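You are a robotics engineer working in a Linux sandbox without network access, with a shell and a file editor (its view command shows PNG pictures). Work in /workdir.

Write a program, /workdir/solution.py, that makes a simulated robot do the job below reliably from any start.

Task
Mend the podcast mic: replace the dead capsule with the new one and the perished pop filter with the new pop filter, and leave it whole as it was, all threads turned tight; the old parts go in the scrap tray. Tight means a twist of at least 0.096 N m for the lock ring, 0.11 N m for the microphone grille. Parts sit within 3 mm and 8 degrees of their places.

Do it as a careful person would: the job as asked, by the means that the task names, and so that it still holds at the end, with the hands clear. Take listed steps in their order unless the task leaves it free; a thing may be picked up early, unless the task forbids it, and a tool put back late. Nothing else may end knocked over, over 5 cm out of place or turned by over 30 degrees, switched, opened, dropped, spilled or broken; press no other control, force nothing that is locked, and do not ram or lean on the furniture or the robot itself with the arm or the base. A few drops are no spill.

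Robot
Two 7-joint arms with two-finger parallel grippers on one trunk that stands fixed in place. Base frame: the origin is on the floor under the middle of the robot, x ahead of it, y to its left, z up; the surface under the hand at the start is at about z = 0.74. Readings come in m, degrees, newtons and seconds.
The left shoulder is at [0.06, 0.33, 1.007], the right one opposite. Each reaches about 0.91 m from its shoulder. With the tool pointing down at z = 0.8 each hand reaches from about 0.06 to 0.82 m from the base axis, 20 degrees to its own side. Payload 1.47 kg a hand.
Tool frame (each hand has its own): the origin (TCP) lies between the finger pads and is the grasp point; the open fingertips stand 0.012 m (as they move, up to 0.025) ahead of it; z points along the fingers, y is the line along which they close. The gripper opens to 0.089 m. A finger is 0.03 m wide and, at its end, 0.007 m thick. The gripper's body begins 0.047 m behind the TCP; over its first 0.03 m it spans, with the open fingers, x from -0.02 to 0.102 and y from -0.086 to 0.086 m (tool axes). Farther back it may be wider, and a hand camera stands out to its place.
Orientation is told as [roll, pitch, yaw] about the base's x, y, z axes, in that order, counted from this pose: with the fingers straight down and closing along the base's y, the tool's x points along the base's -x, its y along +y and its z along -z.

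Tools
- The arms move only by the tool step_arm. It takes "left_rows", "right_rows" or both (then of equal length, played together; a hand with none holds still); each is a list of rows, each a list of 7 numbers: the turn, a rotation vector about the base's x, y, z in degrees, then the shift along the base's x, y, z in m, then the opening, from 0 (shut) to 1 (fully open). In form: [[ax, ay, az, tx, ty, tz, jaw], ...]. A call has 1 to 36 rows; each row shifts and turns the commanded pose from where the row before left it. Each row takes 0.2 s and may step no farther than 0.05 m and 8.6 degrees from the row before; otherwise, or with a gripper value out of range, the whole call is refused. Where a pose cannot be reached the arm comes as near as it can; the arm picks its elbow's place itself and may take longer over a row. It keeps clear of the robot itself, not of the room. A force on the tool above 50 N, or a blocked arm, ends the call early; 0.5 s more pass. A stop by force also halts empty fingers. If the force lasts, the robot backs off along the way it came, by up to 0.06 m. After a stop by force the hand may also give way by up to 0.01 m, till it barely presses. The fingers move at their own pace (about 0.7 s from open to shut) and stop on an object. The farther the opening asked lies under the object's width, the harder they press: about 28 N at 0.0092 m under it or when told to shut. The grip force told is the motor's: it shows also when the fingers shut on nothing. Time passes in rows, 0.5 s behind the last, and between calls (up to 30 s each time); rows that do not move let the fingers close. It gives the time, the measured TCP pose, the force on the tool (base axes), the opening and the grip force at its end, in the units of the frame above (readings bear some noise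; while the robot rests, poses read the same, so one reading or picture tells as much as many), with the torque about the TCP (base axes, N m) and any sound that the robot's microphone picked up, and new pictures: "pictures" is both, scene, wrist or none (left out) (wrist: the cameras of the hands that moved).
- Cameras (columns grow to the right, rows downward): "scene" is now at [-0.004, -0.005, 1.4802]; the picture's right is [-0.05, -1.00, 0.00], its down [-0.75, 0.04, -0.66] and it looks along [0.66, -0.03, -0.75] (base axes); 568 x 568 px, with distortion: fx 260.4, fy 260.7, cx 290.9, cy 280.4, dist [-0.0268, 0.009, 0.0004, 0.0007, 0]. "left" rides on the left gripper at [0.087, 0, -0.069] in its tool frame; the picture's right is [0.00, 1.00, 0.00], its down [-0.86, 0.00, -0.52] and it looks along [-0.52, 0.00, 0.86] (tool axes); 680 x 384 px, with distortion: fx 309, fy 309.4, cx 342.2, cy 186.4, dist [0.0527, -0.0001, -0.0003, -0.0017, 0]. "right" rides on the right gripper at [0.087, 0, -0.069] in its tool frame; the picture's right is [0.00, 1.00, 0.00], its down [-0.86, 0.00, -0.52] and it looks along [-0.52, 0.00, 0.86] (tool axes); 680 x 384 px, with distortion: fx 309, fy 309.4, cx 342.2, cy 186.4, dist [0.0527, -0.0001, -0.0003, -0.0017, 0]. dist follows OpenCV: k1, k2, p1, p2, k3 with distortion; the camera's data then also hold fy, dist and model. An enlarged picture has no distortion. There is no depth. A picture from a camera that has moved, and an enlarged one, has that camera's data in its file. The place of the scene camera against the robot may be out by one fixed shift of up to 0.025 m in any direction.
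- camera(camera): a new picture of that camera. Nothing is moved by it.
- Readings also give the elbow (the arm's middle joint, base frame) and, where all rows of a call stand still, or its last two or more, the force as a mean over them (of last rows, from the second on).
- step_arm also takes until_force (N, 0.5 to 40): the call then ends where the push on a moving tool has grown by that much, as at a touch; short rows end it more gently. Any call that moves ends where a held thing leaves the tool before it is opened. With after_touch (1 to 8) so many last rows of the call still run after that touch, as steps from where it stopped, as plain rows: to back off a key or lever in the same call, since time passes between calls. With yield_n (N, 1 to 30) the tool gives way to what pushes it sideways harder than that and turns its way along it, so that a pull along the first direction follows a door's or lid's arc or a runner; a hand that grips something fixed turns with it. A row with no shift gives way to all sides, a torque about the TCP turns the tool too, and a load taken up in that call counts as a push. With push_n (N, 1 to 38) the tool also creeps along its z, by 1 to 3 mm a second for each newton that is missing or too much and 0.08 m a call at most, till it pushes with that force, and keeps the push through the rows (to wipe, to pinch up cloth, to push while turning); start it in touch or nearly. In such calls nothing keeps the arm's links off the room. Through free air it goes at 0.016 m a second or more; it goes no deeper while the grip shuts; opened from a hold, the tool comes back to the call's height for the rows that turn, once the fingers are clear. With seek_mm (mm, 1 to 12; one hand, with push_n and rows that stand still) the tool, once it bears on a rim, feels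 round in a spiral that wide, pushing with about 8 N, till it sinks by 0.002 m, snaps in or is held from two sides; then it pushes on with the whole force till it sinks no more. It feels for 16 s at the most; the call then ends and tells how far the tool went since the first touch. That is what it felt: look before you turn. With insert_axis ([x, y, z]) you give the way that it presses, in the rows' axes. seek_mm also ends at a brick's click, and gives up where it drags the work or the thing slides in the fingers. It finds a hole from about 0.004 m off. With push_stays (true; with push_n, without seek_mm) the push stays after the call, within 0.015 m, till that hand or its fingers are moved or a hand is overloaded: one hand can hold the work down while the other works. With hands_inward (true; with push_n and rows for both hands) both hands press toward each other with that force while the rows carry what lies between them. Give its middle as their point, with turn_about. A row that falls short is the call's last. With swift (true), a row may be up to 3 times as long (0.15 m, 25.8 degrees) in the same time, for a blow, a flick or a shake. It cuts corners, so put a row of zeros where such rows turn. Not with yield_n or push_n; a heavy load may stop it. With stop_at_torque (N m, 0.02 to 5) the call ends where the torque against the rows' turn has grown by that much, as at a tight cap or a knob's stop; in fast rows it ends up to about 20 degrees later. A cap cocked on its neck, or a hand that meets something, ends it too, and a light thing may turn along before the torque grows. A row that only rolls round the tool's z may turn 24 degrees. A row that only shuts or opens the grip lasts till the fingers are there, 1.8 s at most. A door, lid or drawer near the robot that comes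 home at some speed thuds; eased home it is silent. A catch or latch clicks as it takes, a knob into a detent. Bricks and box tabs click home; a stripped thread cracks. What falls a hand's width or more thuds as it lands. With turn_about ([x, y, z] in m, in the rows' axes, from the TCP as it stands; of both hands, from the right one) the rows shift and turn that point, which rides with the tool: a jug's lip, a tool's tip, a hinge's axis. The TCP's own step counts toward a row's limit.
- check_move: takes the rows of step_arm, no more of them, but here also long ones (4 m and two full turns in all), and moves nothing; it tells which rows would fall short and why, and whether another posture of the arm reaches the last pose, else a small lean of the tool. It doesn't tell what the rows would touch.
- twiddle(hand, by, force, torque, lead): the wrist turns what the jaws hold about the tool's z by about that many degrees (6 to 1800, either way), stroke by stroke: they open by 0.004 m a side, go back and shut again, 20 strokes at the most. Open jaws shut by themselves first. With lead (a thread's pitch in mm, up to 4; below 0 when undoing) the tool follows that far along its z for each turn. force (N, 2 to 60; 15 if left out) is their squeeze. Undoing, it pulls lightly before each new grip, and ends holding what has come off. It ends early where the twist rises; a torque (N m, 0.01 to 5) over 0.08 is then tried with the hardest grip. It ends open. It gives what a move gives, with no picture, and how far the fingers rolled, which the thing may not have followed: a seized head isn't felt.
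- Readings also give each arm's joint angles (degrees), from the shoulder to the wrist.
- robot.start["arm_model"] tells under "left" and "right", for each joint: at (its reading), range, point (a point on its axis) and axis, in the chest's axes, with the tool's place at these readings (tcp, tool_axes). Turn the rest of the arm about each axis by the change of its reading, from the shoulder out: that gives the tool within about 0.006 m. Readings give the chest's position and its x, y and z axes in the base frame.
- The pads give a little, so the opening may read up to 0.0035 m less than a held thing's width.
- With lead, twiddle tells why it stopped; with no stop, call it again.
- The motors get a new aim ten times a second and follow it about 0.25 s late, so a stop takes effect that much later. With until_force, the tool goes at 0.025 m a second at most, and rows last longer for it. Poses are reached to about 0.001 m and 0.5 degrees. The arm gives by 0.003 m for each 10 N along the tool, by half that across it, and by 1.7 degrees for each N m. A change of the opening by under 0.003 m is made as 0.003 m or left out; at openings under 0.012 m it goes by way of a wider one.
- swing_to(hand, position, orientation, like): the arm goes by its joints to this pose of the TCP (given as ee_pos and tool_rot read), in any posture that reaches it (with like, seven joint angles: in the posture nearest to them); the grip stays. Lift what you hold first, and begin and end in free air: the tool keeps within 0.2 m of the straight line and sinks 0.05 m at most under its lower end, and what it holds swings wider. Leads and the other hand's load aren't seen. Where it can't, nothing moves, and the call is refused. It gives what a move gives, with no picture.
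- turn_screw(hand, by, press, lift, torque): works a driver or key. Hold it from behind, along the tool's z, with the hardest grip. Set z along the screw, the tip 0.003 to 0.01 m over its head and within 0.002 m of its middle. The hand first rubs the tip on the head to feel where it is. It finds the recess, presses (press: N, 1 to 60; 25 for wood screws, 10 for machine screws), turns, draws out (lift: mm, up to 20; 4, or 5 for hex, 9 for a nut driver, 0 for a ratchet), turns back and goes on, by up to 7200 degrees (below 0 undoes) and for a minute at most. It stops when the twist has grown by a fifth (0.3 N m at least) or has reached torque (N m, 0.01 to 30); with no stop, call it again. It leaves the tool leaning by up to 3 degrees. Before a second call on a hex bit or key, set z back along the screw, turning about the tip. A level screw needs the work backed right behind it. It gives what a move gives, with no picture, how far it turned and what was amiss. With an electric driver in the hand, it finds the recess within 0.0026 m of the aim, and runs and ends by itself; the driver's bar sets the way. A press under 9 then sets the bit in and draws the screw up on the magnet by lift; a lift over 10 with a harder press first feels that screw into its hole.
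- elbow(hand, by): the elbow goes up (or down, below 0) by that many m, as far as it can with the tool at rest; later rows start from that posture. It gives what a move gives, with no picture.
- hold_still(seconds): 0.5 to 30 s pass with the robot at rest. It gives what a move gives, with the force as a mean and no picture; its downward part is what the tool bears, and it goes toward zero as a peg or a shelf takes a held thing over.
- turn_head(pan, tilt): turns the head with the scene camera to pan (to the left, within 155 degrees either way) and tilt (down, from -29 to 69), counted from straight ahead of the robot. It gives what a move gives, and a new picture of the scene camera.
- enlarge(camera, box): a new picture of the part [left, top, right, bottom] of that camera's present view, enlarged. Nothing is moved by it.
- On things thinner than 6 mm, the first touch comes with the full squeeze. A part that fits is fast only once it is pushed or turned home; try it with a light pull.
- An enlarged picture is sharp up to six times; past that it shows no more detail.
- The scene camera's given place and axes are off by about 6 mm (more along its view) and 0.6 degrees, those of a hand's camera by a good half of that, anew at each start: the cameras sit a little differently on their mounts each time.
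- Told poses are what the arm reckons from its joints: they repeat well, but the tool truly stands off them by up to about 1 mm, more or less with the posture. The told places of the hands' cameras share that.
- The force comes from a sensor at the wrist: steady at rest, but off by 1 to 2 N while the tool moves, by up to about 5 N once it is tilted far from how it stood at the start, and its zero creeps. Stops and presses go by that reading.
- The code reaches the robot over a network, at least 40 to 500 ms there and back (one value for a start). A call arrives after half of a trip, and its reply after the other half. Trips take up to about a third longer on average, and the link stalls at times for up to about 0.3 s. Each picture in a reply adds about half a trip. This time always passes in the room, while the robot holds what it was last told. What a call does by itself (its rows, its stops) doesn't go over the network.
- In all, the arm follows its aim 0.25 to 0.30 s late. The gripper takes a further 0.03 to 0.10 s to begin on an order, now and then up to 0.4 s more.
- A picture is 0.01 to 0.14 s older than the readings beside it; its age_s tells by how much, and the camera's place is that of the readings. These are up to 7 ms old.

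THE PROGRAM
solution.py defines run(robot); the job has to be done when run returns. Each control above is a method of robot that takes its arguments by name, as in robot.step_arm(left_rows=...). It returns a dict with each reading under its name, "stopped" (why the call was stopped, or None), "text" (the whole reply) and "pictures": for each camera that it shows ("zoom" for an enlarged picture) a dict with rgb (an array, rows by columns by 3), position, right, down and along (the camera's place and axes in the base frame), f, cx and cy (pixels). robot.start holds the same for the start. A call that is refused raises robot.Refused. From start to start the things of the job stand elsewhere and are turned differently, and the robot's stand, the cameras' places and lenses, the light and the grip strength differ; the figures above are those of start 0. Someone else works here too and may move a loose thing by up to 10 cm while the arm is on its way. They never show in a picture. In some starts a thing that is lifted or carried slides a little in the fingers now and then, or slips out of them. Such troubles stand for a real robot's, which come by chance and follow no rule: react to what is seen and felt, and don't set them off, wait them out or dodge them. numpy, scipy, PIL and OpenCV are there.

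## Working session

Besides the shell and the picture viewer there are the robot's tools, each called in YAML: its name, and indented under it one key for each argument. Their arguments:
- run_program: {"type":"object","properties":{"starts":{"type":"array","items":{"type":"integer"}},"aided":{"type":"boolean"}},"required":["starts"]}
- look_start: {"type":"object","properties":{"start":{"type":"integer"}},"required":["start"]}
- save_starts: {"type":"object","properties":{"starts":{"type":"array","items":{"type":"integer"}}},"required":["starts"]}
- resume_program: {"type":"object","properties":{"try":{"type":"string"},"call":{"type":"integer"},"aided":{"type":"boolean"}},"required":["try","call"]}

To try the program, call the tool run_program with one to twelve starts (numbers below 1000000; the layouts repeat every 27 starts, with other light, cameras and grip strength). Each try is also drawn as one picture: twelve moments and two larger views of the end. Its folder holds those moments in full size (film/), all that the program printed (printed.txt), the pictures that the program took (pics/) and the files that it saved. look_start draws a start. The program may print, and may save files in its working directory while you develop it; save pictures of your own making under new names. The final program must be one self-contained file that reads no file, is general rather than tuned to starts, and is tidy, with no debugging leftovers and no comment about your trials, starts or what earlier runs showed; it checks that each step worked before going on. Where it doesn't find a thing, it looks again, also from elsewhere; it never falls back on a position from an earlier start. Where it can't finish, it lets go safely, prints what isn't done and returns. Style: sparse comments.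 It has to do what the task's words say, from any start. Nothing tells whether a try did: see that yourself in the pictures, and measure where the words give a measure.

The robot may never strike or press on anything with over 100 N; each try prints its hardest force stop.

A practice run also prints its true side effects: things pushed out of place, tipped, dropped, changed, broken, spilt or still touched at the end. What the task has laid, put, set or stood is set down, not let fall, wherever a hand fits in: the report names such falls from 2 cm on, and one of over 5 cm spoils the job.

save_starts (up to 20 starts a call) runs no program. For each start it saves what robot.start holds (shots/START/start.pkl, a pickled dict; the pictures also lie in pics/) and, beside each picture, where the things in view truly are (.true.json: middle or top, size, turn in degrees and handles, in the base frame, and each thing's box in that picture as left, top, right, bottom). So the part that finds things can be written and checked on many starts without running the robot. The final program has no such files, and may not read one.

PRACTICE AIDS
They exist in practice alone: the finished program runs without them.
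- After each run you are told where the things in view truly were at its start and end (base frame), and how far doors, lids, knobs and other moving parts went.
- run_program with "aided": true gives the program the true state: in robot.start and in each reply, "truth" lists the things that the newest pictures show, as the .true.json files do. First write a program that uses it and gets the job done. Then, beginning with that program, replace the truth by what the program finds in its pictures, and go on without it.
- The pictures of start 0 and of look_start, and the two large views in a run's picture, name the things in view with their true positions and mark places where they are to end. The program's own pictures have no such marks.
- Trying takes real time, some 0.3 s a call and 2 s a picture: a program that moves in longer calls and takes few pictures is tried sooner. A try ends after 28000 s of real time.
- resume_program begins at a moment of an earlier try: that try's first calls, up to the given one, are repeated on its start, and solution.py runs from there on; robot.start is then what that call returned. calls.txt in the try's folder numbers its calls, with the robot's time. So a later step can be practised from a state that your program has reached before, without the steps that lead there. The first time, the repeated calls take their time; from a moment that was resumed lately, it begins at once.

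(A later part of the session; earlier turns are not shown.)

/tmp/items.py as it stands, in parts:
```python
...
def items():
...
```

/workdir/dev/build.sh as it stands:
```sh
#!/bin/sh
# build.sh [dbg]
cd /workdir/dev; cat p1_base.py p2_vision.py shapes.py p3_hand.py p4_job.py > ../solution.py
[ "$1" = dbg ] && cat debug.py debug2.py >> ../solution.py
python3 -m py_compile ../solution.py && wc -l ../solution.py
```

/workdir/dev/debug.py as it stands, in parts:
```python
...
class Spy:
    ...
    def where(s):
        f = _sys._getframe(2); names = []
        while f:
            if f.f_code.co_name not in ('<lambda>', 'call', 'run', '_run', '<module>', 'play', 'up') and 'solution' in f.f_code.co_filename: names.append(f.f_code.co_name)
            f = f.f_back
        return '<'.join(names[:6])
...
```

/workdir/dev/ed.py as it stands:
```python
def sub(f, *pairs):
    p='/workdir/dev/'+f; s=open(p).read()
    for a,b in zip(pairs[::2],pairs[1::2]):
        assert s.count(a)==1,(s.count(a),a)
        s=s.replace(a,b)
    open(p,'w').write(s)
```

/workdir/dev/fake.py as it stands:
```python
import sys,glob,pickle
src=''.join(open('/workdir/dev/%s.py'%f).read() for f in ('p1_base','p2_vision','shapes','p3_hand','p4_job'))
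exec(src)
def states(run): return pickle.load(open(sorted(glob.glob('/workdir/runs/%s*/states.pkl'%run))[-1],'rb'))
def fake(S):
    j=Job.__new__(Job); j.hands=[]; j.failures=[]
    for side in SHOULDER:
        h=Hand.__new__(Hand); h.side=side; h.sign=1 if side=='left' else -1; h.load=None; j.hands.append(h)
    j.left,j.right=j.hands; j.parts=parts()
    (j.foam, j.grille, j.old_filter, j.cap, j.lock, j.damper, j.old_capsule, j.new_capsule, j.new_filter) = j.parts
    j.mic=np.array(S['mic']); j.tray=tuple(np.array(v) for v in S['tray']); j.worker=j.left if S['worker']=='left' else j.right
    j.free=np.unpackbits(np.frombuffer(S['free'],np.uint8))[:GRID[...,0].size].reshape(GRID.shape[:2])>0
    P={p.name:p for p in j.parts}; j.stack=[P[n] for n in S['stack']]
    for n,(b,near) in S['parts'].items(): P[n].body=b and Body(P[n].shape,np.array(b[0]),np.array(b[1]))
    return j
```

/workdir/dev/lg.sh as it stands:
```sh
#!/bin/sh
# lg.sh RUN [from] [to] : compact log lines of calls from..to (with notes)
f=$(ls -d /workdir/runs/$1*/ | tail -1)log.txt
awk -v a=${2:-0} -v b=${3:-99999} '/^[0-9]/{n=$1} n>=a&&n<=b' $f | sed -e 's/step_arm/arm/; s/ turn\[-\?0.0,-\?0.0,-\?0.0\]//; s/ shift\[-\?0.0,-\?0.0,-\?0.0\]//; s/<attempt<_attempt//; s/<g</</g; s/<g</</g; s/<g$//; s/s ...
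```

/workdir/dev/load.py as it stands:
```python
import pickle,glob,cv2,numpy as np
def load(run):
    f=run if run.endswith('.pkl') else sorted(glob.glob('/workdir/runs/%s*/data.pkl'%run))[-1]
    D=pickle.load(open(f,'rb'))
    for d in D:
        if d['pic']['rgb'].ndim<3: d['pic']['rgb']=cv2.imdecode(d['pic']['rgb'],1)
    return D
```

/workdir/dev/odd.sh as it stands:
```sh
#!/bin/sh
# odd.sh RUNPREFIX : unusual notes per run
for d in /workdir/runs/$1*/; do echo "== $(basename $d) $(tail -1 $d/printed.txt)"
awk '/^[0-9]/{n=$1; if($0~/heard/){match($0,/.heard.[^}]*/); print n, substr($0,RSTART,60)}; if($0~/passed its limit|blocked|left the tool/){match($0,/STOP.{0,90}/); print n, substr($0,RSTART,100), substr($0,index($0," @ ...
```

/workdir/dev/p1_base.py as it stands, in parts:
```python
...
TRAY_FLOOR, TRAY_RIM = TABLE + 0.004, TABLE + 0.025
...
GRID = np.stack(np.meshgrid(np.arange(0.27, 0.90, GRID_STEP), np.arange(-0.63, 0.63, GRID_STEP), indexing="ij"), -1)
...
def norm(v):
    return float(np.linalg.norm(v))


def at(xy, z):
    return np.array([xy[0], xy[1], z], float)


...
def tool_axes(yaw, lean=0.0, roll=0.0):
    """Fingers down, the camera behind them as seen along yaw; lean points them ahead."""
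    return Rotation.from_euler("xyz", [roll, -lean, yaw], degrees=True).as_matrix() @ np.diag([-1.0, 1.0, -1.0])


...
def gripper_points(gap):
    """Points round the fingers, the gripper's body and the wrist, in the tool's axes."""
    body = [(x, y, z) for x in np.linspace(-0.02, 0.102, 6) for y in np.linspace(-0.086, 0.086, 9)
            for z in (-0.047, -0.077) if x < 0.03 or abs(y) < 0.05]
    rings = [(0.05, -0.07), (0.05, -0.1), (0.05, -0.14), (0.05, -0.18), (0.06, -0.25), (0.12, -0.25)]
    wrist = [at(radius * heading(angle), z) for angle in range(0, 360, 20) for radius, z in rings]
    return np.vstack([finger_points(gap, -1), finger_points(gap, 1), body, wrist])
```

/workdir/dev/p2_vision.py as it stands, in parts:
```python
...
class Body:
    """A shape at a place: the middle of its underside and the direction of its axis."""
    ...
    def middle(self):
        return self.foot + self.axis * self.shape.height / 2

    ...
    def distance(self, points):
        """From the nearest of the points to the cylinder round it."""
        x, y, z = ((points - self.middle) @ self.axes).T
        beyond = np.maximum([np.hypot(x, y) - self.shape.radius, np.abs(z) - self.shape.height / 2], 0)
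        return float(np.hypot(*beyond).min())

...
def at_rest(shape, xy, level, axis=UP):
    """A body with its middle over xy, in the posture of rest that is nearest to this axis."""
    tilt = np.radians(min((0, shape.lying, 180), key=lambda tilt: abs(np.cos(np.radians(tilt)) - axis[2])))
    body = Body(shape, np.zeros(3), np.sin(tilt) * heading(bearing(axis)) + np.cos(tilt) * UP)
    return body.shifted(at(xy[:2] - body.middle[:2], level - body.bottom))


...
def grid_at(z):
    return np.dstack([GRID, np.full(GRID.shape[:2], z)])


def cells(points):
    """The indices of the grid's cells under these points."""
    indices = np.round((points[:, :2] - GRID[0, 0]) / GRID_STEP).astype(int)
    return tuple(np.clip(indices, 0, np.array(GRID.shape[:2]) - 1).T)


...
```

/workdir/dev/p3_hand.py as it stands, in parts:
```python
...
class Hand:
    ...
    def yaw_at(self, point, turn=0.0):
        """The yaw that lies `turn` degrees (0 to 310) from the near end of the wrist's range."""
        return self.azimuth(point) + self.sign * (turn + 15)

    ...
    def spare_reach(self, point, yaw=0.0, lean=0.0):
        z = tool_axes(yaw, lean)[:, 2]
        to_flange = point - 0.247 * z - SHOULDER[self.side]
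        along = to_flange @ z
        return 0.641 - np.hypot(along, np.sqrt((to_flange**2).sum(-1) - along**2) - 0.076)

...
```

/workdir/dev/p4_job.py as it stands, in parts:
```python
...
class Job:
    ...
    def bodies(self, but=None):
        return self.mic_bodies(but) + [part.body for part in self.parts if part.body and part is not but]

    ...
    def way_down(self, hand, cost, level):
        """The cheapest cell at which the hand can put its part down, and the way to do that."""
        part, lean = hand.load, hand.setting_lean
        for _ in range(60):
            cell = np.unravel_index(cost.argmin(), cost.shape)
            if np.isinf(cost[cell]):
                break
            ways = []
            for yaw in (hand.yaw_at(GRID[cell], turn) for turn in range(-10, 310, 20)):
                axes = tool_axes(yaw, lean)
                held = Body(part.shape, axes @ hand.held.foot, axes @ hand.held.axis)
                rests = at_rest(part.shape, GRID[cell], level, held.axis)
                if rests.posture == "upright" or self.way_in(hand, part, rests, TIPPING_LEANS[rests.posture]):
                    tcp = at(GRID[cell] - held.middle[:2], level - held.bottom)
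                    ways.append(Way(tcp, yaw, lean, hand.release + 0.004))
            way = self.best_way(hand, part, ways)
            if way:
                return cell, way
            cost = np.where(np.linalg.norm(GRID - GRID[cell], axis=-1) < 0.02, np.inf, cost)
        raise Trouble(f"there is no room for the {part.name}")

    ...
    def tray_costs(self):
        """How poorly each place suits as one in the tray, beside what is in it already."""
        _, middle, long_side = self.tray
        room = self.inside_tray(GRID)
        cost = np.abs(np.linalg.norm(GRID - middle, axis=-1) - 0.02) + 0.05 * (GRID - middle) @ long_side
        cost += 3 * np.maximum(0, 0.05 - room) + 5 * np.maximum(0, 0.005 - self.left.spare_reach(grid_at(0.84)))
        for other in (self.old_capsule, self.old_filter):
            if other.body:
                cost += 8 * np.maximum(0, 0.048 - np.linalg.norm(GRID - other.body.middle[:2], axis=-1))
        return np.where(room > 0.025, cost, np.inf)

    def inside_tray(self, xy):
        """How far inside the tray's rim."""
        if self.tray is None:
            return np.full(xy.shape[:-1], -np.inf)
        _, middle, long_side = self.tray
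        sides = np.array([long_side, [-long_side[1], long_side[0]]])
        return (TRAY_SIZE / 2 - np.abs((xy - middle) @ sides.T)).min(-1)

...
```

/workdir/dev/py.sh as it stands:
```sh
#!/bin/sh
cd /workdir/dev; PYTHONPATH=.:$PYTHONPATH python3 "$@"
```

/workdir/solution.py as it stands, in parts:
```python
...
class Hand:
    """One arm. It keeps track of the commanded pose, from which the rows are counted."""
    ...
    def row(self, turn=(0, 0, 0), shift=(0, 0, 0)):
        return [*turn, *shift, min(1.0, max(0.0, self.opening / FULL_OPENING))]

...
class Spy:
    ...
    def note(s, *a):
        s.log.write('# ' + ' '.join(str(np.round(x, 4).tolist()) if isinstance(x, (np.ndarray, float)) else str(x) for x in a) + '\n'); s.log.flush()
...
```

View /workdir/runs/063_start19/film.png

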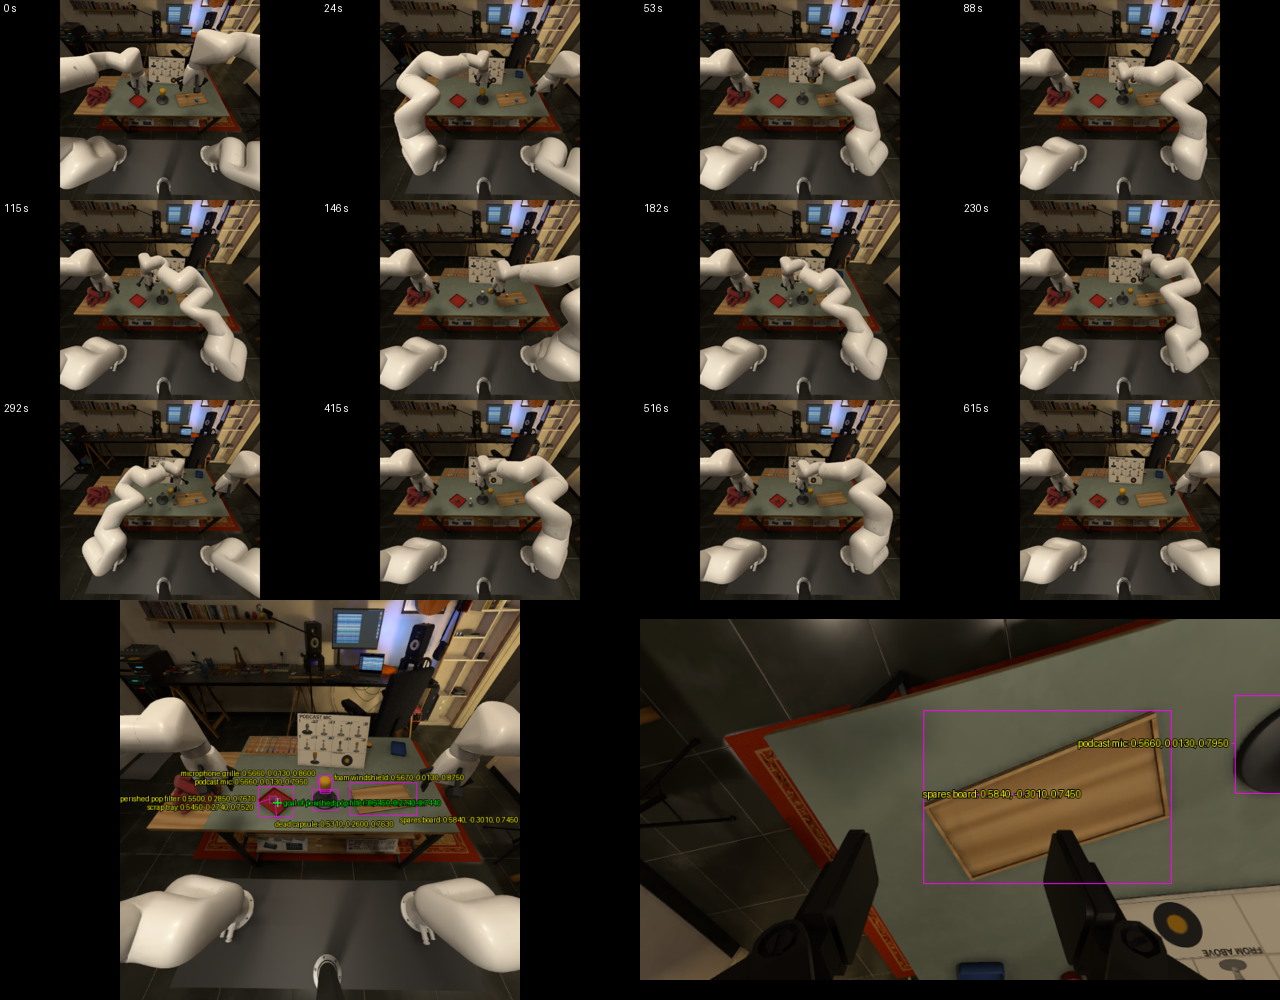

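```bash
cd /workdir/dev; W=230 ./lg.sh 063_start19 196 222; cat dsheet.py; ./py.sh dsheet.py 063_start19 'scrap' 4 400
```

```text
196 307.1 arm L n3 turn[0.2,0.1,-0.0] shift[0.0,0.9,-51.1] jaw0.0140 -> p[0.5314,0.261,0.8559] r[-0.3,-0.1,16.5] F[0.3,-0.4,0.1] M[0.07,0.04,0.0] gap0.0208 g24.6 j[7,10,1,125,0,45,-155] @move<go<set_down<scrap
197 311.2 arm L n17 turn[0.1,0.1,-0.0] shift[0.0,0.0,-76.2] jaw0.0140 until_force=3 -> p[0.5313,0.2613,0.7876] r[0.1,0.0,16.5] F[-0.1,-0.1,0.7] M[0.06,0.0,0.0] gap0.0208 g24.5 j[11,18,-2,127,1,35,-156] STOP row 17 (left hand): the
198 312.2 arm L n1 jaw0.0396 -> p[0.5313,0.2613,0.7875] r[0.1,0.0,16.5] F[-0.2,-0.3,0.4] M[0.05,-0.02,0.0] gap0.0396 g0.0 j[11,18,-2,127,1,35,-156] @jaws<set_down<scrap<_attempt2
199 313.6 arm L n4 turn[-0.1,-0.0,-0.0] shift[0.0,0.0,50.0] jaw0.0396 -> p[0.5314,0.2604,0.8376] r[0.1,-0.1,16.5] F[0.0,-0.3,0.1] M[0.06,0.01,0.01] gap0.0396 g0.0 j[11,12,-2,126,0,43,-155] @move<go<set_down<scrap
200 313.6 enlarge L box=[233,121,447,242] pic66 @zoom<sight<set_down<scrap<attempt
# SIGHT dead capsule True upright 0 [0.5314, 0.2616, 0.7628] err[0.4, 0.6, -0.1] tilt0 q0.88 d[0.1, 0.2, 0.0] t0.0
# ==== STEP scrap perished pop filter t 313.6 call 201
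201 315.4 arm L n3 turn[-0.1,0.1,0.0] shift[0.0,0.0,49.7] jaw0.0520 -> p[0.5313,0.2607,0.8869] r[-0.4,0.0,16.5] F[0.4,0.1,0.1] M[-0.02,0.06,-0.01] gap0.0516 g0.0 j[10,7,-2,123,1,50,-156] @move<go<fly<travel<pick<fetch
202 318.5 arm L n12 turn[0.2,0.0,63.9] shift[-18.7,-377.6,0.2] jaw0.0520 -> p[0.5117,-0.117,0.8865] r[0.2,0.1,80.0] F[-0.3,-0.3,-0.1] M[0.07,-0.03,0.01] gap0.0516 g0.0 j[43,37,3,79,-2,65,-54] @move<go<fly<travel<pick<fetch
203 319.8 arm L n3 turn[0.0,-0.1,-0.0] shift[0.3,0.0,-50.1] jaw0.0520 -> p[0.5128,-0.1165,0.8373] r[0.1,0.1,80.3] F[-0.1,0.0,0.4] M[0.02,-0.02,0.0] gap0.0516 g0.0 j[42,40,3,82,-2,58,-54] @move<go<fly<travel<pick<fetch
204 321.5 arm L n3 shift[0.0,-0.1,-18.1] jaw0.0520 until_force=6 -> p[0.5127,-0.1168,0.819] r[0.1,0.1,80.3] F[0.0,-0.2,0.5] M[0.04,0.02,0.0] gap0.0516 g0.1 j[42,41,3,83,-2,56,-54] @move<go<fly<travel<pick<fetch
205 321.5 enlarge L box=[212,114,465,257] pic67 @zoom<sight<pick<fetch<scrap
# SIGHT perished pop filter True upright 0 [0.5124, -0.1159, 0.749] err[-0.6, 1.1, 0.0] tilt0 q0.96 d[-0.2, 1.1, 0.0] t0.0
206 324.7 arm L n11 shift[-0.3,1.1,-50.0] jaw0.0520 until_force=5 -> p[0.5128,-0.1162,0.7692] r[0.1,0.1,80.2] F[-0.2,-0.1,0.2] M[0.03,-0.03,0.0] gap0.0516 g0.0 j[42,46,3,84,-3,50,-54] @move<lower<pick<fetch<scrap<attempt
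207 324.7 enlarge L box=[204,176,473,328] pic68 @zoom<sight<pick<fetch<scrap
# SIGHT perished pop filter True upright 0 [0.5125, -0.1159, 0.749] err[-0.5, 1.1, 0.0] tilt0 q0.95 d[0.0, -0.1, 0.0] t0.0
208 325.9 arm L n1 jaw0.0346 -> p[0.5127,-0.1162,0.7693] r[0.1,0.1,80.3] F[-0.1,-0.4,0.4] M[0.08,0.0,0.0] gap0.0348 g0.4 j[42,46,3,84,-3,50,-54] @jaws<close_on<pick<fetch<scrap<attempt
209 327.2 arm L n3 shift[0.0,0.0,20.0] jaw0.0346 -> p[0.5123,-0.1156,0.7888] r[0.1,0.1,80.2] F[0.0,-0.2,0.1] M[0.03,0.02,0.02] gap0.0348 g0.7 j[42,44,3,84,-3,52,-54] @move<go<pick<fetch<scrap<attempt
210 329.0 arm L n4 shift[0.0,0.0,102.7] jaw0.0346 -> p[0.5126,-0.1154,0.8925] r[-0.1,0.2,80.3] F[0.2,0.0,0.4] M[0.0,0.04,-0.01] gap0.0348 g0.4 j[41,36,4,79,-3,65,-54] @move<go<fly<travel<set_down<scrap
211 332.4 arm L n14 turn[0.0,0.0,-20.6] shift[36.5,400.5,-0.2] jaw0.0346 -> p[0.5488,0.2851,0.8918] r[-0.2,0.2,59.8] F[0.0,-0.2,0.3] M[0.04,0.0,0.01] gap0.0348 g0.5 j[11,9,-6,119,2,52,-116] @move<go<fly<travel<set_down<scrap
212 332.4 camera L pic69 @look<set_down<scrap<_attempt2
213 332.4 enlarge L box=[168,148,506,339] pic70 @zoom<inspect<set_down<scrap<attempt
# INSPECT perished pop filter True held [-0.3, -0.0, 29.3] err[-0.0, 1.2, 0.5] tilt0 q0.86 d[0.0, 0.0, 4.9] t0.3 | col[0.32, -0.24, -1.1, 0.03] n65 True
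214 334.3 arm L n3 shift[0.0,0.0,-50.2] jaw0.0346 -> p[0.5489,0.2848,0.8414] r[-0.1,0.2,59.8] F[0.2,-0.4,0.4] M[0.05,0.03,0.0] gap0.0348 g0.9 j[10,14,-6,122,2,44,-117] @move<go<set_down<scrap
215 338.1 arm L n16 shift[0.0,0.0,-72.0] jaw0.0346 until_force=3 -> p[0.5494,0.2853,0.7696] r[-0.1,0.2,59.8] F[0.1,-0.2,0.8] M[0.06,0.02,0.02] gap0.0348 g0.6 j[12,23,-7,124,5,34,-119] @move<lower<set_down<scrap
216 339.1 arm L n1 jaw0.0480 -> p[0.5491,0.2852,0.7692] r[-0.1,0.2,59.8] F[-0.1,-0.5,0.4] M[0.08,-0.01,0.01] gap0.048 g0.0 j[12,23,-7,124,5,34,-119] @jaws<set_down<scrap<_attempt2
217 340.3 arm L n3 shift[0.0,0.0,50.0] jaw0.0480 -> p[0.5489,0.2853,0.8196] r[-0.2,0.2,59.8] F[0.2,-0.2,0.3] M[0.02,0.04,0.0] gap0.048 g0.0 j[12,16,-7,123,4,41,-118] @move<go<set_down<scrap
218 340.3 enlarge L box=[230,129,446,252] pic71 @zoom<sight<set_down<scrap<attempt
# SIGHT perished pop filter True upright 0 [0.5525, 0.2845, 0.753] err[2.5, -0.5, -8.0] tilt30 q0.78 d[3.0, -1.0, 0.0] t0.0
# ==== STEP put_on new capsule t 340.3 call 219
219 341.8 arm L n3 shift[0.0,0.0,67.9] jaw0.0480 -> p[0.5488,0.2852,0.887] r[-0.1,0.2,59.8] F[-0.1,-0.4,0.4] M[0.07,0.01,0.0] gap0.048 g0.2 j[12,9,-7,120,2,51,-116] @move<go<fly<rest<travel<pick
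220 344.2 arm L n9 turn[0.0,-0.0,-44.7] shift[-148.9,95.1,142.7] jaw0.0480 -> p[0.3998,0.3806,1.0297] r[-0.1,0.0,15.2] F[0.2,-0.5,0.3] M[0.08,0.03,0.01] gap0.048 g0.0 j[9,-27,-14,132,-7,75,-167] @move<go<fly<rest<travel<pick
221 345.3 elbow R by=0.3 -> p[0.3997,-0.3796,1.0297] r[-0.1,0.1,-15.2] F[-0.1,0.0,-0.4] M[0.0,-0.02,0.01] gap0.0396 g0.0 j[26,-30,-28,131,-14,77,-160] EXTRA {'right hand out of reach,approached as far as the arm can': 'row 1'} @ra
222 348.0 arm R n9 turn[0.1,-0.1,-2.1] shift[205.0,123.6,-142.4] jaw0.0436 -> p[0.6051,-0.2554,0.8868] r[0.1,0.1,-17.2] F[-0.1,0.2,-0.4] M[-0.03,0.0,0.02] gap0.0436 g0.1 j[30,22,-26,105,11,56,-163] @move<go<fly<travel<pick<fetch
import sys,pickle,re
from PIL import Image,ImageDraw
from load import load
D=load(sys.argv[1]); pat=sys.argv[2]
cols=int(sys.argv[3]) if len(sys.argv)>3 else 3; w=int(sys.argv[4]) if len(sys.argv)>4 else 520
S=[(i,d) for i,d in enumerate(D) if re.search(pat,d['tag'])]
ims=[Image.fromarray(d['pic']['rgb']) for i,d in S]
ims=[i.resize((w,int(i.height*w/i.width))) for i in ims]
h=max(i.height for i in ims)
W=Image.new('RGB',(w*min(cols,len(ims)),h*((len(ims)+cols-1)//cols)))
for k,(im,(i,d)) in enumerate(zip(ims,S)):
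    ImageDraw.Draw(im).text((4,4),'%d %s'%(i,d['tag']),fill=(255,255,0)); W.paste(im,(w*(k%cols),h*(k//cols)))
W.save('/workdir/pics/a.png'); print(len(S),W.size)
10 (1600, 678)
```

View /workdir/pics/a.png

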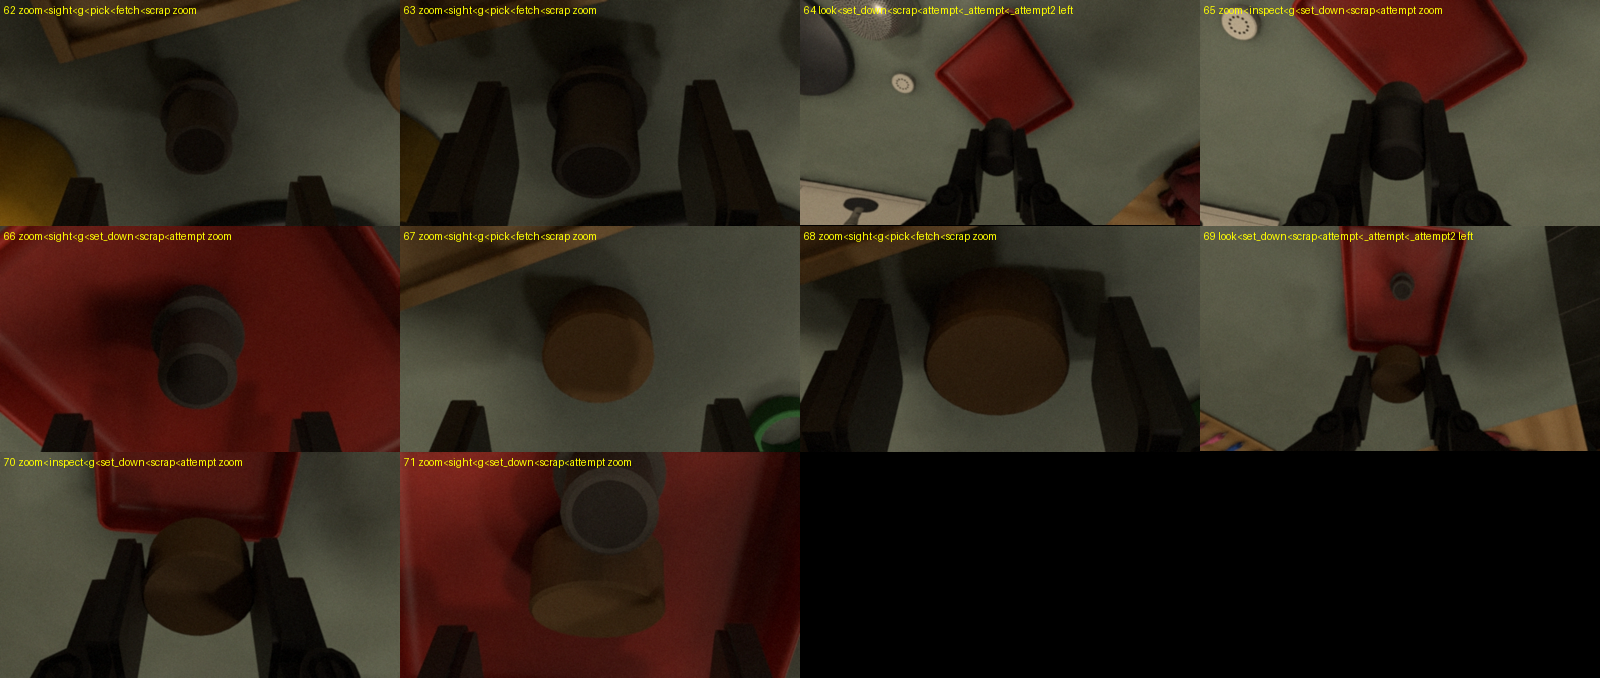

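```bash
cd /workdir/dev; cat > /tmp/t.py <<'EOF'
from fake import *
ST=states('063_start19'); print({k:v[:2] for k,v in ST.items() if v[0]=='scrap'})
j=fake(ST[200][2]); print(j.tray, j.old_capsule.body.middle, ST[218][2]['tray'])
part=j.old_filter; part.body=None
c=j.tray_costs(); i=np.unravel_index(c.argmin(),c.shape); print(GRID[i],c[i])
for p in [(0.549,.285),(.56,.3)]:
    i=cells(np.array([p])); print(p,c[i],j.inside_tray(np.array(p)))
EOF
./py.sh /tmp/t.py; grep -h SURVEY ../runs/063_start19/log.txt
```

```text
{182: ('scrap', ['dead capsule']), 200: ('scrap', ['perished pop filter'])}
(array(0.0097303), array([0.54500669, 0.27520943]), array([0.58123846, 0.81373328])) [0.53139913 0.26156119 0.76285   ] (0.009506981178737507, [0.544070303440094, 0.2737215757369995], [0.5881720870452333, 0.8087358011247273])
[0.57  0.291] 0.01806159890253759
(0.549, 0.285) [0.15944815] 0.05755882959143408
(0.56, 0.3) [0.0243818] 0.04611239859420824
# SURVEY mic [0.5687, 0.0091] tray 0.0084 [0.5433, 0.2711] [0.5812, 0.8137] [-0.0047, -0.2019, 4.5696, 0.0] [0.0023, -0.2055, 4.5945, 0.0]
```

```bash
cd /workdir/dev; cat > /tmp/t.py <<'EOF'
from fake import *
ST=states('063_start19')
j=fake(ST[200][2]); part=j.old_filter; part.body=None
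h=j.left; h.load=part; h.held=Body(part.shape,np.array([0,0,.0293]),np.array([0,0,-1.])); h.reply={'left_finger_gap':.0348}
c=j.tray_costs()
print(j.way_down(h,c,TRAY_FLOOR))
xy=np.array([.57,.291])
for turn in range(-10,180,20):
    yaw=h.yaw_at(xy,turn); tcp=at(xy,TRAY_FLOOR+.0293)
    P=tcp+gripper_points(.052)@tool_axes(yaw).T
    r=np.maximum(abs(j.inside_tray(P[:,:2]))-.006,P[:,2]-TRAY_RIM)
    print(round(yaw),r.min().round(4),P[r.argmin()].round(3),min(b.distance(P) for b in j.bodies(part)))
EOF
./py.sh /tmp/t.py
```

```text
((np.int64(93), np.int64(305)), Way(tcp=array([0.549 , 0.285 , 0.7733]), yaw=59.74219083104539, lean=0.0, opening=np.float64(0.052000000000000005), aside=0.0))
1 -0.0001 [0.586 0.331 0.765] 0.009318135111957298
21 0.0005 [0.599 0.259 0.765] 0.01899025687165861
41 -0.0001 [0.608 0.271 0.765] 0.026107835781560576
61 0.0011 [0.597 0.257 0.765] 0.015585575559811703
81 -0.0001 [0.607 0.269 0.765] 0.0055453044254180055
101 0.0015 [0.607 0.314 0.765] 0.0
121 -0.0001 [0.596 0.325 0.765] 0.0
141 0.0004 [0.583 0.332 0.765] 0.0
161 -0.0001 [0.598 0.324 0.765] 0.0
181 -0.0001 [0.586 0.331 0.765] 0.009318135111957298
```

```bash
cd /workdir/dev; cat > /tmp/e.py <<'EOF'
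from ed import sub
sub('p4_job.py',
'''        for _ in range(60):
            cell =''','''        for tried in range(70):
            cell =''',
'''np.linalg.norm(GRID - GRID[cell], axis=-1) < 0.02, np.inf, cost)''',
'''np.linalg.norm(GRID - GRID[cell], axis=-1) < min(0.02, 0.005 + tried / 1000), np.inf, cost)''',
'''        cost = np.abs(np.linalg.norm(GRID - middle, axis=-1) - 0.02) + 0.05 * (GRID - middle) @ long_side
        cost += 3 * np.maximum(0, 0.05 - room) + 5 * np.maximum(0, 0.005 - self.left.spare_reach(grid_at(0.84)))
        for other in (self.old_capsule, self.old_filter):
            if other.body:
                cost += 8 * np.maximum(0, 0.048 - np.linalg.norm(GRID - other.body.middle[:2], axis=-1))
        return np.where(room > 0.025, cost, np.inf)
''','''        cost = np.min([np.linalg.norm(GRID - middle - end * long_side, axis=-1) for end in (-0.024, 0.024)], 0)
        cost += 5 * np.maximum(0, 0.005 - self.left.spare_reach(grid_at(0.84)))
        for other in (self.old_capsule, self.old_filter):
            if other.body:
                apart = np.linalg.norm(GRID - other.body.middle[:2], axis=-1)
                cost += 8 * np.maximum(0, 0.042 - apart)
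                room = np.minimum(room, apart - 0.01)
        return np.where(room > 0.025, cost, np.inf)
''')
EOF
./py.sh /tmp/e.py; cat > /tmp/t.py <<'EOF'
from fake import *
import glob,os
for run in [os.path.basename(os.path.dirname(f)) for f in sorted(glob.glob('/workdir/runs/06[123]*/states.pkl'))]:
    ST=states(run); ks=[k for k in ST if ST[k][0]=='scrap']
    if not ks: continue
    out=[]
    for order in (0,1):
        j=fake(ST[ks[0]][2]); h=j.left; j.old_capsule.body=j.old_filter.body=None
        for part in [j.old_capsule,j.old_filter][::1-2*order]:
            h.load=part; h.held=Body(part.shape,np.array([0,0,part.hold]),np.array([0,0,-1.])); h.reply={'left_finger_gap':part.width}
            cell,way=j.way_down(h,j.tray_costs(),TRAY_FLOOR); part.body=at_rest(part.shape,GRID[cell],TRAY_FLOOR)
        a,b=j.old_capsule.body.middle[:2],j.old_filter.body.middle[:2]
        out.append('apart %.0f in %.0f %.0f'%(1000*norm(a-b),1000*j.inside_tray(a),1000*j.inside_tray(b)))
    print(run,j.tray[1].round(2),out)
EOF
./py.sh /tmp/t.py
```

```text
061_start12 [0.56 0.27] ['apart 47 in 51 52', 'apart 47 in 52 51']
061_start13 [0.67 0.22] ['apart 47 in 51 51', 'apart 47 in 51 51']
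062_start16 [0.54 0.23] ['apart 47 in 51 52', 'apart 47 in 52 51']
062_start17 [0.72 0.16] ['apart 49 in 50 50', 'apart 49 in 50 50']
062_start19 [0.54 0.28] ['apart 47 in 52 51', 'apart 47 in 51 52']
063_start17 [0.72 0.17] ['apart 49 in 50 51', 'apart 49 in 51 50']
063_start18 [0.53 0.15] ['apart 48 in 52 50', 'apart 48 in 50 52']
063_start19 [0.54 0.28] ['apart 47 in 51 51', 'apart 47 in 51 51']
```

```bash
cd /workdir/dev; cat > debug3.py <<'EOF'

# ---- practice drops: the program opens its own jaws during some carries ----
_P_DROP, _SEED = float('@P@'), int('@S@')
_RNG = None
_take, _play = Hand.take, Hand.play
def _itake(self, part, body):
    global _RNG
    _RNG = _RNG or np.random.default_rng(_SEED + int(1e4 * abs(SPY.start['left_ee_pos'][0])))
    if self.load is None:
        self.fuse = int(_RNG.uniform(2, 24)) if _RNG.random() < _P_DROP * (0.4 if part.upset else 1) else None
    _take(self, part, body)
def _iplay(self, rows, **o):
    if not self.load or getattr(self, 'fuse', None) is None or not any(any(r[:6]) for r in rows): return _play(self, rows, **o)
    if self.fuse >= len(rows):
        self.fuse -= len(rows); return _play(self, rows, **o)
    k, self.fuse = self.fuse, None
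    if k and _play(self, rows[:k], **o): return self.reply['stopped']
    SPY.note('DROP', self.load.name, self.position)
    _play(self, [[0] * 6 + [min(1, (self.gap + 0.012) / 0.089)]]); _play(self, [self.row()])
    self.reply['stopped'] = 'stopped: the held thing left the tool (practice)'
    return self.reply['stopped']
Hand.take, Hand.play = _itake, _iplay
EOF
cat > drop.sh <<'EOF'
#!/bin/sh
# drop.sh P SEED : debug build with practice drops
cd /workdir/dev; ./build.sh dbg; sed "s/@P@/$1/; s/@S@/$2/" debug3.py >> ../solution.py; python3 -m py_compile ../solution.py
EOF
chmod +x drop.sh; sed -i 's/\^# (SIGHT/^# (DROP|SIGHT/' odd.sh; ./drop.sh 0.3 1
```

```text
1571 ../solution.py
```

run_program:
  starts: [1,6,9]
  aided: true

```text
start 1: the program ran to its end; ended at 254 s after 151 calls; force stops 0; side effects: none; picture: runs/064_start1/film.png
truly, at the start (base frame, m): podcast mic middle [0.619, 0.098, 0.795], turned -51.0 degrees; new capsule middle [0.586, -0.088, 0.765], turned -32.0 degrees; new pop filter middle [0.535, -0.211, 0.755], turned 72.0 degrees; foam windshield middle [0.619, 0.098, 0.875], turned -51.0 degrees; microphone grille middle [0.619, 0.098, 0.86], turned -51.0 degrees; scrap top [0.531, 0.336, 0.744], turned -70.0 degrees; spares board middle [0.559, -0.231, 0.745], turned -89.0 degrees; scrap tray middle [0.531, 0.336, 0.752], turned -70.0 degrees
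truly, at the end (base frame, m): podcast mic middle [0.619, 0.098, 0.795], turned -51.0 degrees; new capsule middle [0.586, -0.088, 0.765], turned -32.0 degrees; damping ring middle [0.619, 0.098, 0.857], turned -51.0 degrees; resonator cap middle [0.625, 0.256, 0.745], turned 134.0 degrees; new pop filter middle [0.535, -0.211, 0.755], turned 72.0 degrees; foam windshield middle [0.49, 0.165, 0.768], turned -39.0 degrees; lock ring middle [0.619, 0.098, 0.855], turned -51.0 degrees; microphone grille middle [0.485, 0.053, 0.773], turned 134.0 degrees; dead capsule middle [0.619, 0.098, 0.855], turned -51.0 degrees; perished pop filter middle [0.522, 0.359, 0.753], turned 44.0 degrees; scrap top [0.532, 0.336, 0.744], turned -70.0 degrees; scrap tray middle [0.532, 0.336, 0.752], turned -70.0 degrees; spares board middle [0.559, -0.231, 0.745], turned -89.0 degrees
Trouble: the resonator cap slipped out of the fingers
Trouble: the fingers did not get hold of the resonator cap
Trouble: the fingers did not get hold of the resonator cap
Trouble: the fingers did not get hold of the resonator cap
Trouble: the fingers did not get hold of the resonator cap
Trouble: the fingers did not get hold of the resonator cap
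Not done: take off the resonator cap; take off the lock ring; take off the damping ring; take off the dead capsule; scrap the dead capsule; scrap the perished pop filter; fit the new capsule; fit the damping ring; fit the lock ring; fit the resonator cap; fit the new pop filter; fit the grille; fit the foam windshield
t 254 calls 152 cpu 12

start 6: the program ran to its end; ended at 618 s after 312 calls; force stops 0; side effects: none; picture: runs/064_start6/film.png
truly, at the start (base frame, m): podcast mic middle [0.637, 0.098, 0.795], turned -100.0 degrees; new capsule middle [0.755, -0.024, 0.759], turned 152.0 degrees; new pop filter middle [0.77, -0.167, 0.755], turned -121.0 degrees; foam windshield middle [0.637, 0.098, 0.875], turned -100.0 degrees; microphone grille middle [0.637, 0.098, 0.86], turned -100.0 degrees; scrap top [0.666, 0.359, 0.744], turned -107.0 degrees; spares board middle [0.732, -0.195, 0.745], turned -99.0 degrees; scrap tray middle [0.666, 0.359, 0.752], turned -107.0 degrees
truly, at the end (base frame, m): podcast mic middle [0.637, 0.098, 0.795], turned -100.0 degrees; new capsule middle [0.637, 0.098, 0.855], turned 166.0 degrees; damping ring middle [0.637, 0.098, 0.857], turned -96.0 degrees; resonator cap middle [0.61, 0.237, 0.745], turned -79.0 degrees; new pop filter middle [0.77, -0.167, 0.755], turned -121.0 degrees; foam windshield middle [0.703, 0.222, 0.768], turned -19.0 degrees; lock ring middle [0.592, -0.127, 0.75], turned 109.0 degrees; microphone grille middle [0.61, -0.039, 0.773], turned 96.0 degrees; dead capsule middle [0.667, 0.387, 0.763], turned -43.0 degrees; perished pop filter middle [0.652, 0.335, 0.753], turned -48.0 degrees; scrap top [0.666, 0.359, 0.744], turned -107.0 degrees; scrap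 tray middle [0.666, 0.359, 0.752], turned -107.0 degrees
Trouble: the damping ring slipped out of the fingers
Trouble: the damping ring is not in view
Trouble: the damping ring is not in view
Trouble: the damping ring is not in view
Trouble: the damping ring is not in view
Trouble: the damping ring is not in view
Not done: fit the damping ring; fit the lock ring; fit the resonator cap; fit the new pop filter; fit the grille; fit the foam windshield
t 618 calls 313 cpu 31

start 9: the program ran to its end; ended at 749 s after 337 calls; force stops 0; side effects: mc dead capsule was dropped, not set down; mc old filter was dropped, not set down; picture: runs/064_start9/film.png
truly, at the start (base frame, m): podcast mic middle [0.574, -0.108, 0.795], turned -65.0 degrees; new capsule middle [0.698, -0.253, 0.765], turned -45.0 degrees; new pop filter middle [0.656, -0.349, 0.755], turned -149.0 degrees; foam windshield middle [0.574, -0.108, 0.875], turned -65.0 degrees; microphone grille middle [0.574, -0.108, 0.86], turned -65.0 degrees; scrap top [0.655, 0.189, 0.744], turned -74.0 degrees; spares board middle [0.648, -0.383, 0.745], turned -83.0 degrees; scrap tray middle [0.655, 0.189, 0.752], turned -74.0 degrees
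truly, at the end (base frame, m): podcast mic middle [0.574, -0.108, 0.795], turned -65.0 degrees; new capsule middle [0.698, -0.253, 0.765], turned -45.0 degrees; damping ring middle [0.492, -0.303, 0.744], turned -95.0 degrees; resonator cap middle [0.699, -0.044, 0.745], turned -112.0 degrees; new pop filter middle [0.656, -0.349, 0.755], turned -149.0 degrees; foam windshield middle [0.63, 0.022, 0.768], turned -67.0 degrees; lock ring middle [0.492, -0.221, 0.75], turned 46.0 degrees; microphone grille middle [0.708, -0.15, 0.773], turned 50.0 degrees; perished pop filter middle [0.563, 0.068, 0.749], turned -65.0 degrees; scrap top [0.655, 0.189, 0.744], turned -74.0 degrees; spares board middle [0.648, -0.383, 0.745], turned -83.0 degrees; red tour t-shirt middle [0.647, 0.601, 0.779], its own corners (two of the hem, then the upper outer ends) [[0.512, 0.646, 0.742], [0.65, 0.619, 0.741], [0.563, 0.522, 0.742], [0.58, 0.68, 0.741]], the middle of its top edge [0.789, 0.592, 0.749], 13% lying open; scrap tray middle [0.655, 0.189, 0.752], turned -74.0 degrees
Trouble: the perished pop filter slipped out of the fingers
Trouble: the dead capsule slipped out of the fingers
Trouble: the dead capsule is not in view
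Trouble: the dead capsule is not in view
Trouble: the dead capsule is not in view
Trouble: the dead capsule is not in view
Trouble: the dead capsule is not in view
Not done: scrap the dead capsule; scrap the perished pop filter; fit the new capsule; fit the damping ring; fit the lock ring; fit the resonator cap; fit the new pop filter; fit the grille; fit the foam windshield
t 749 calls 338 cpu 286
```

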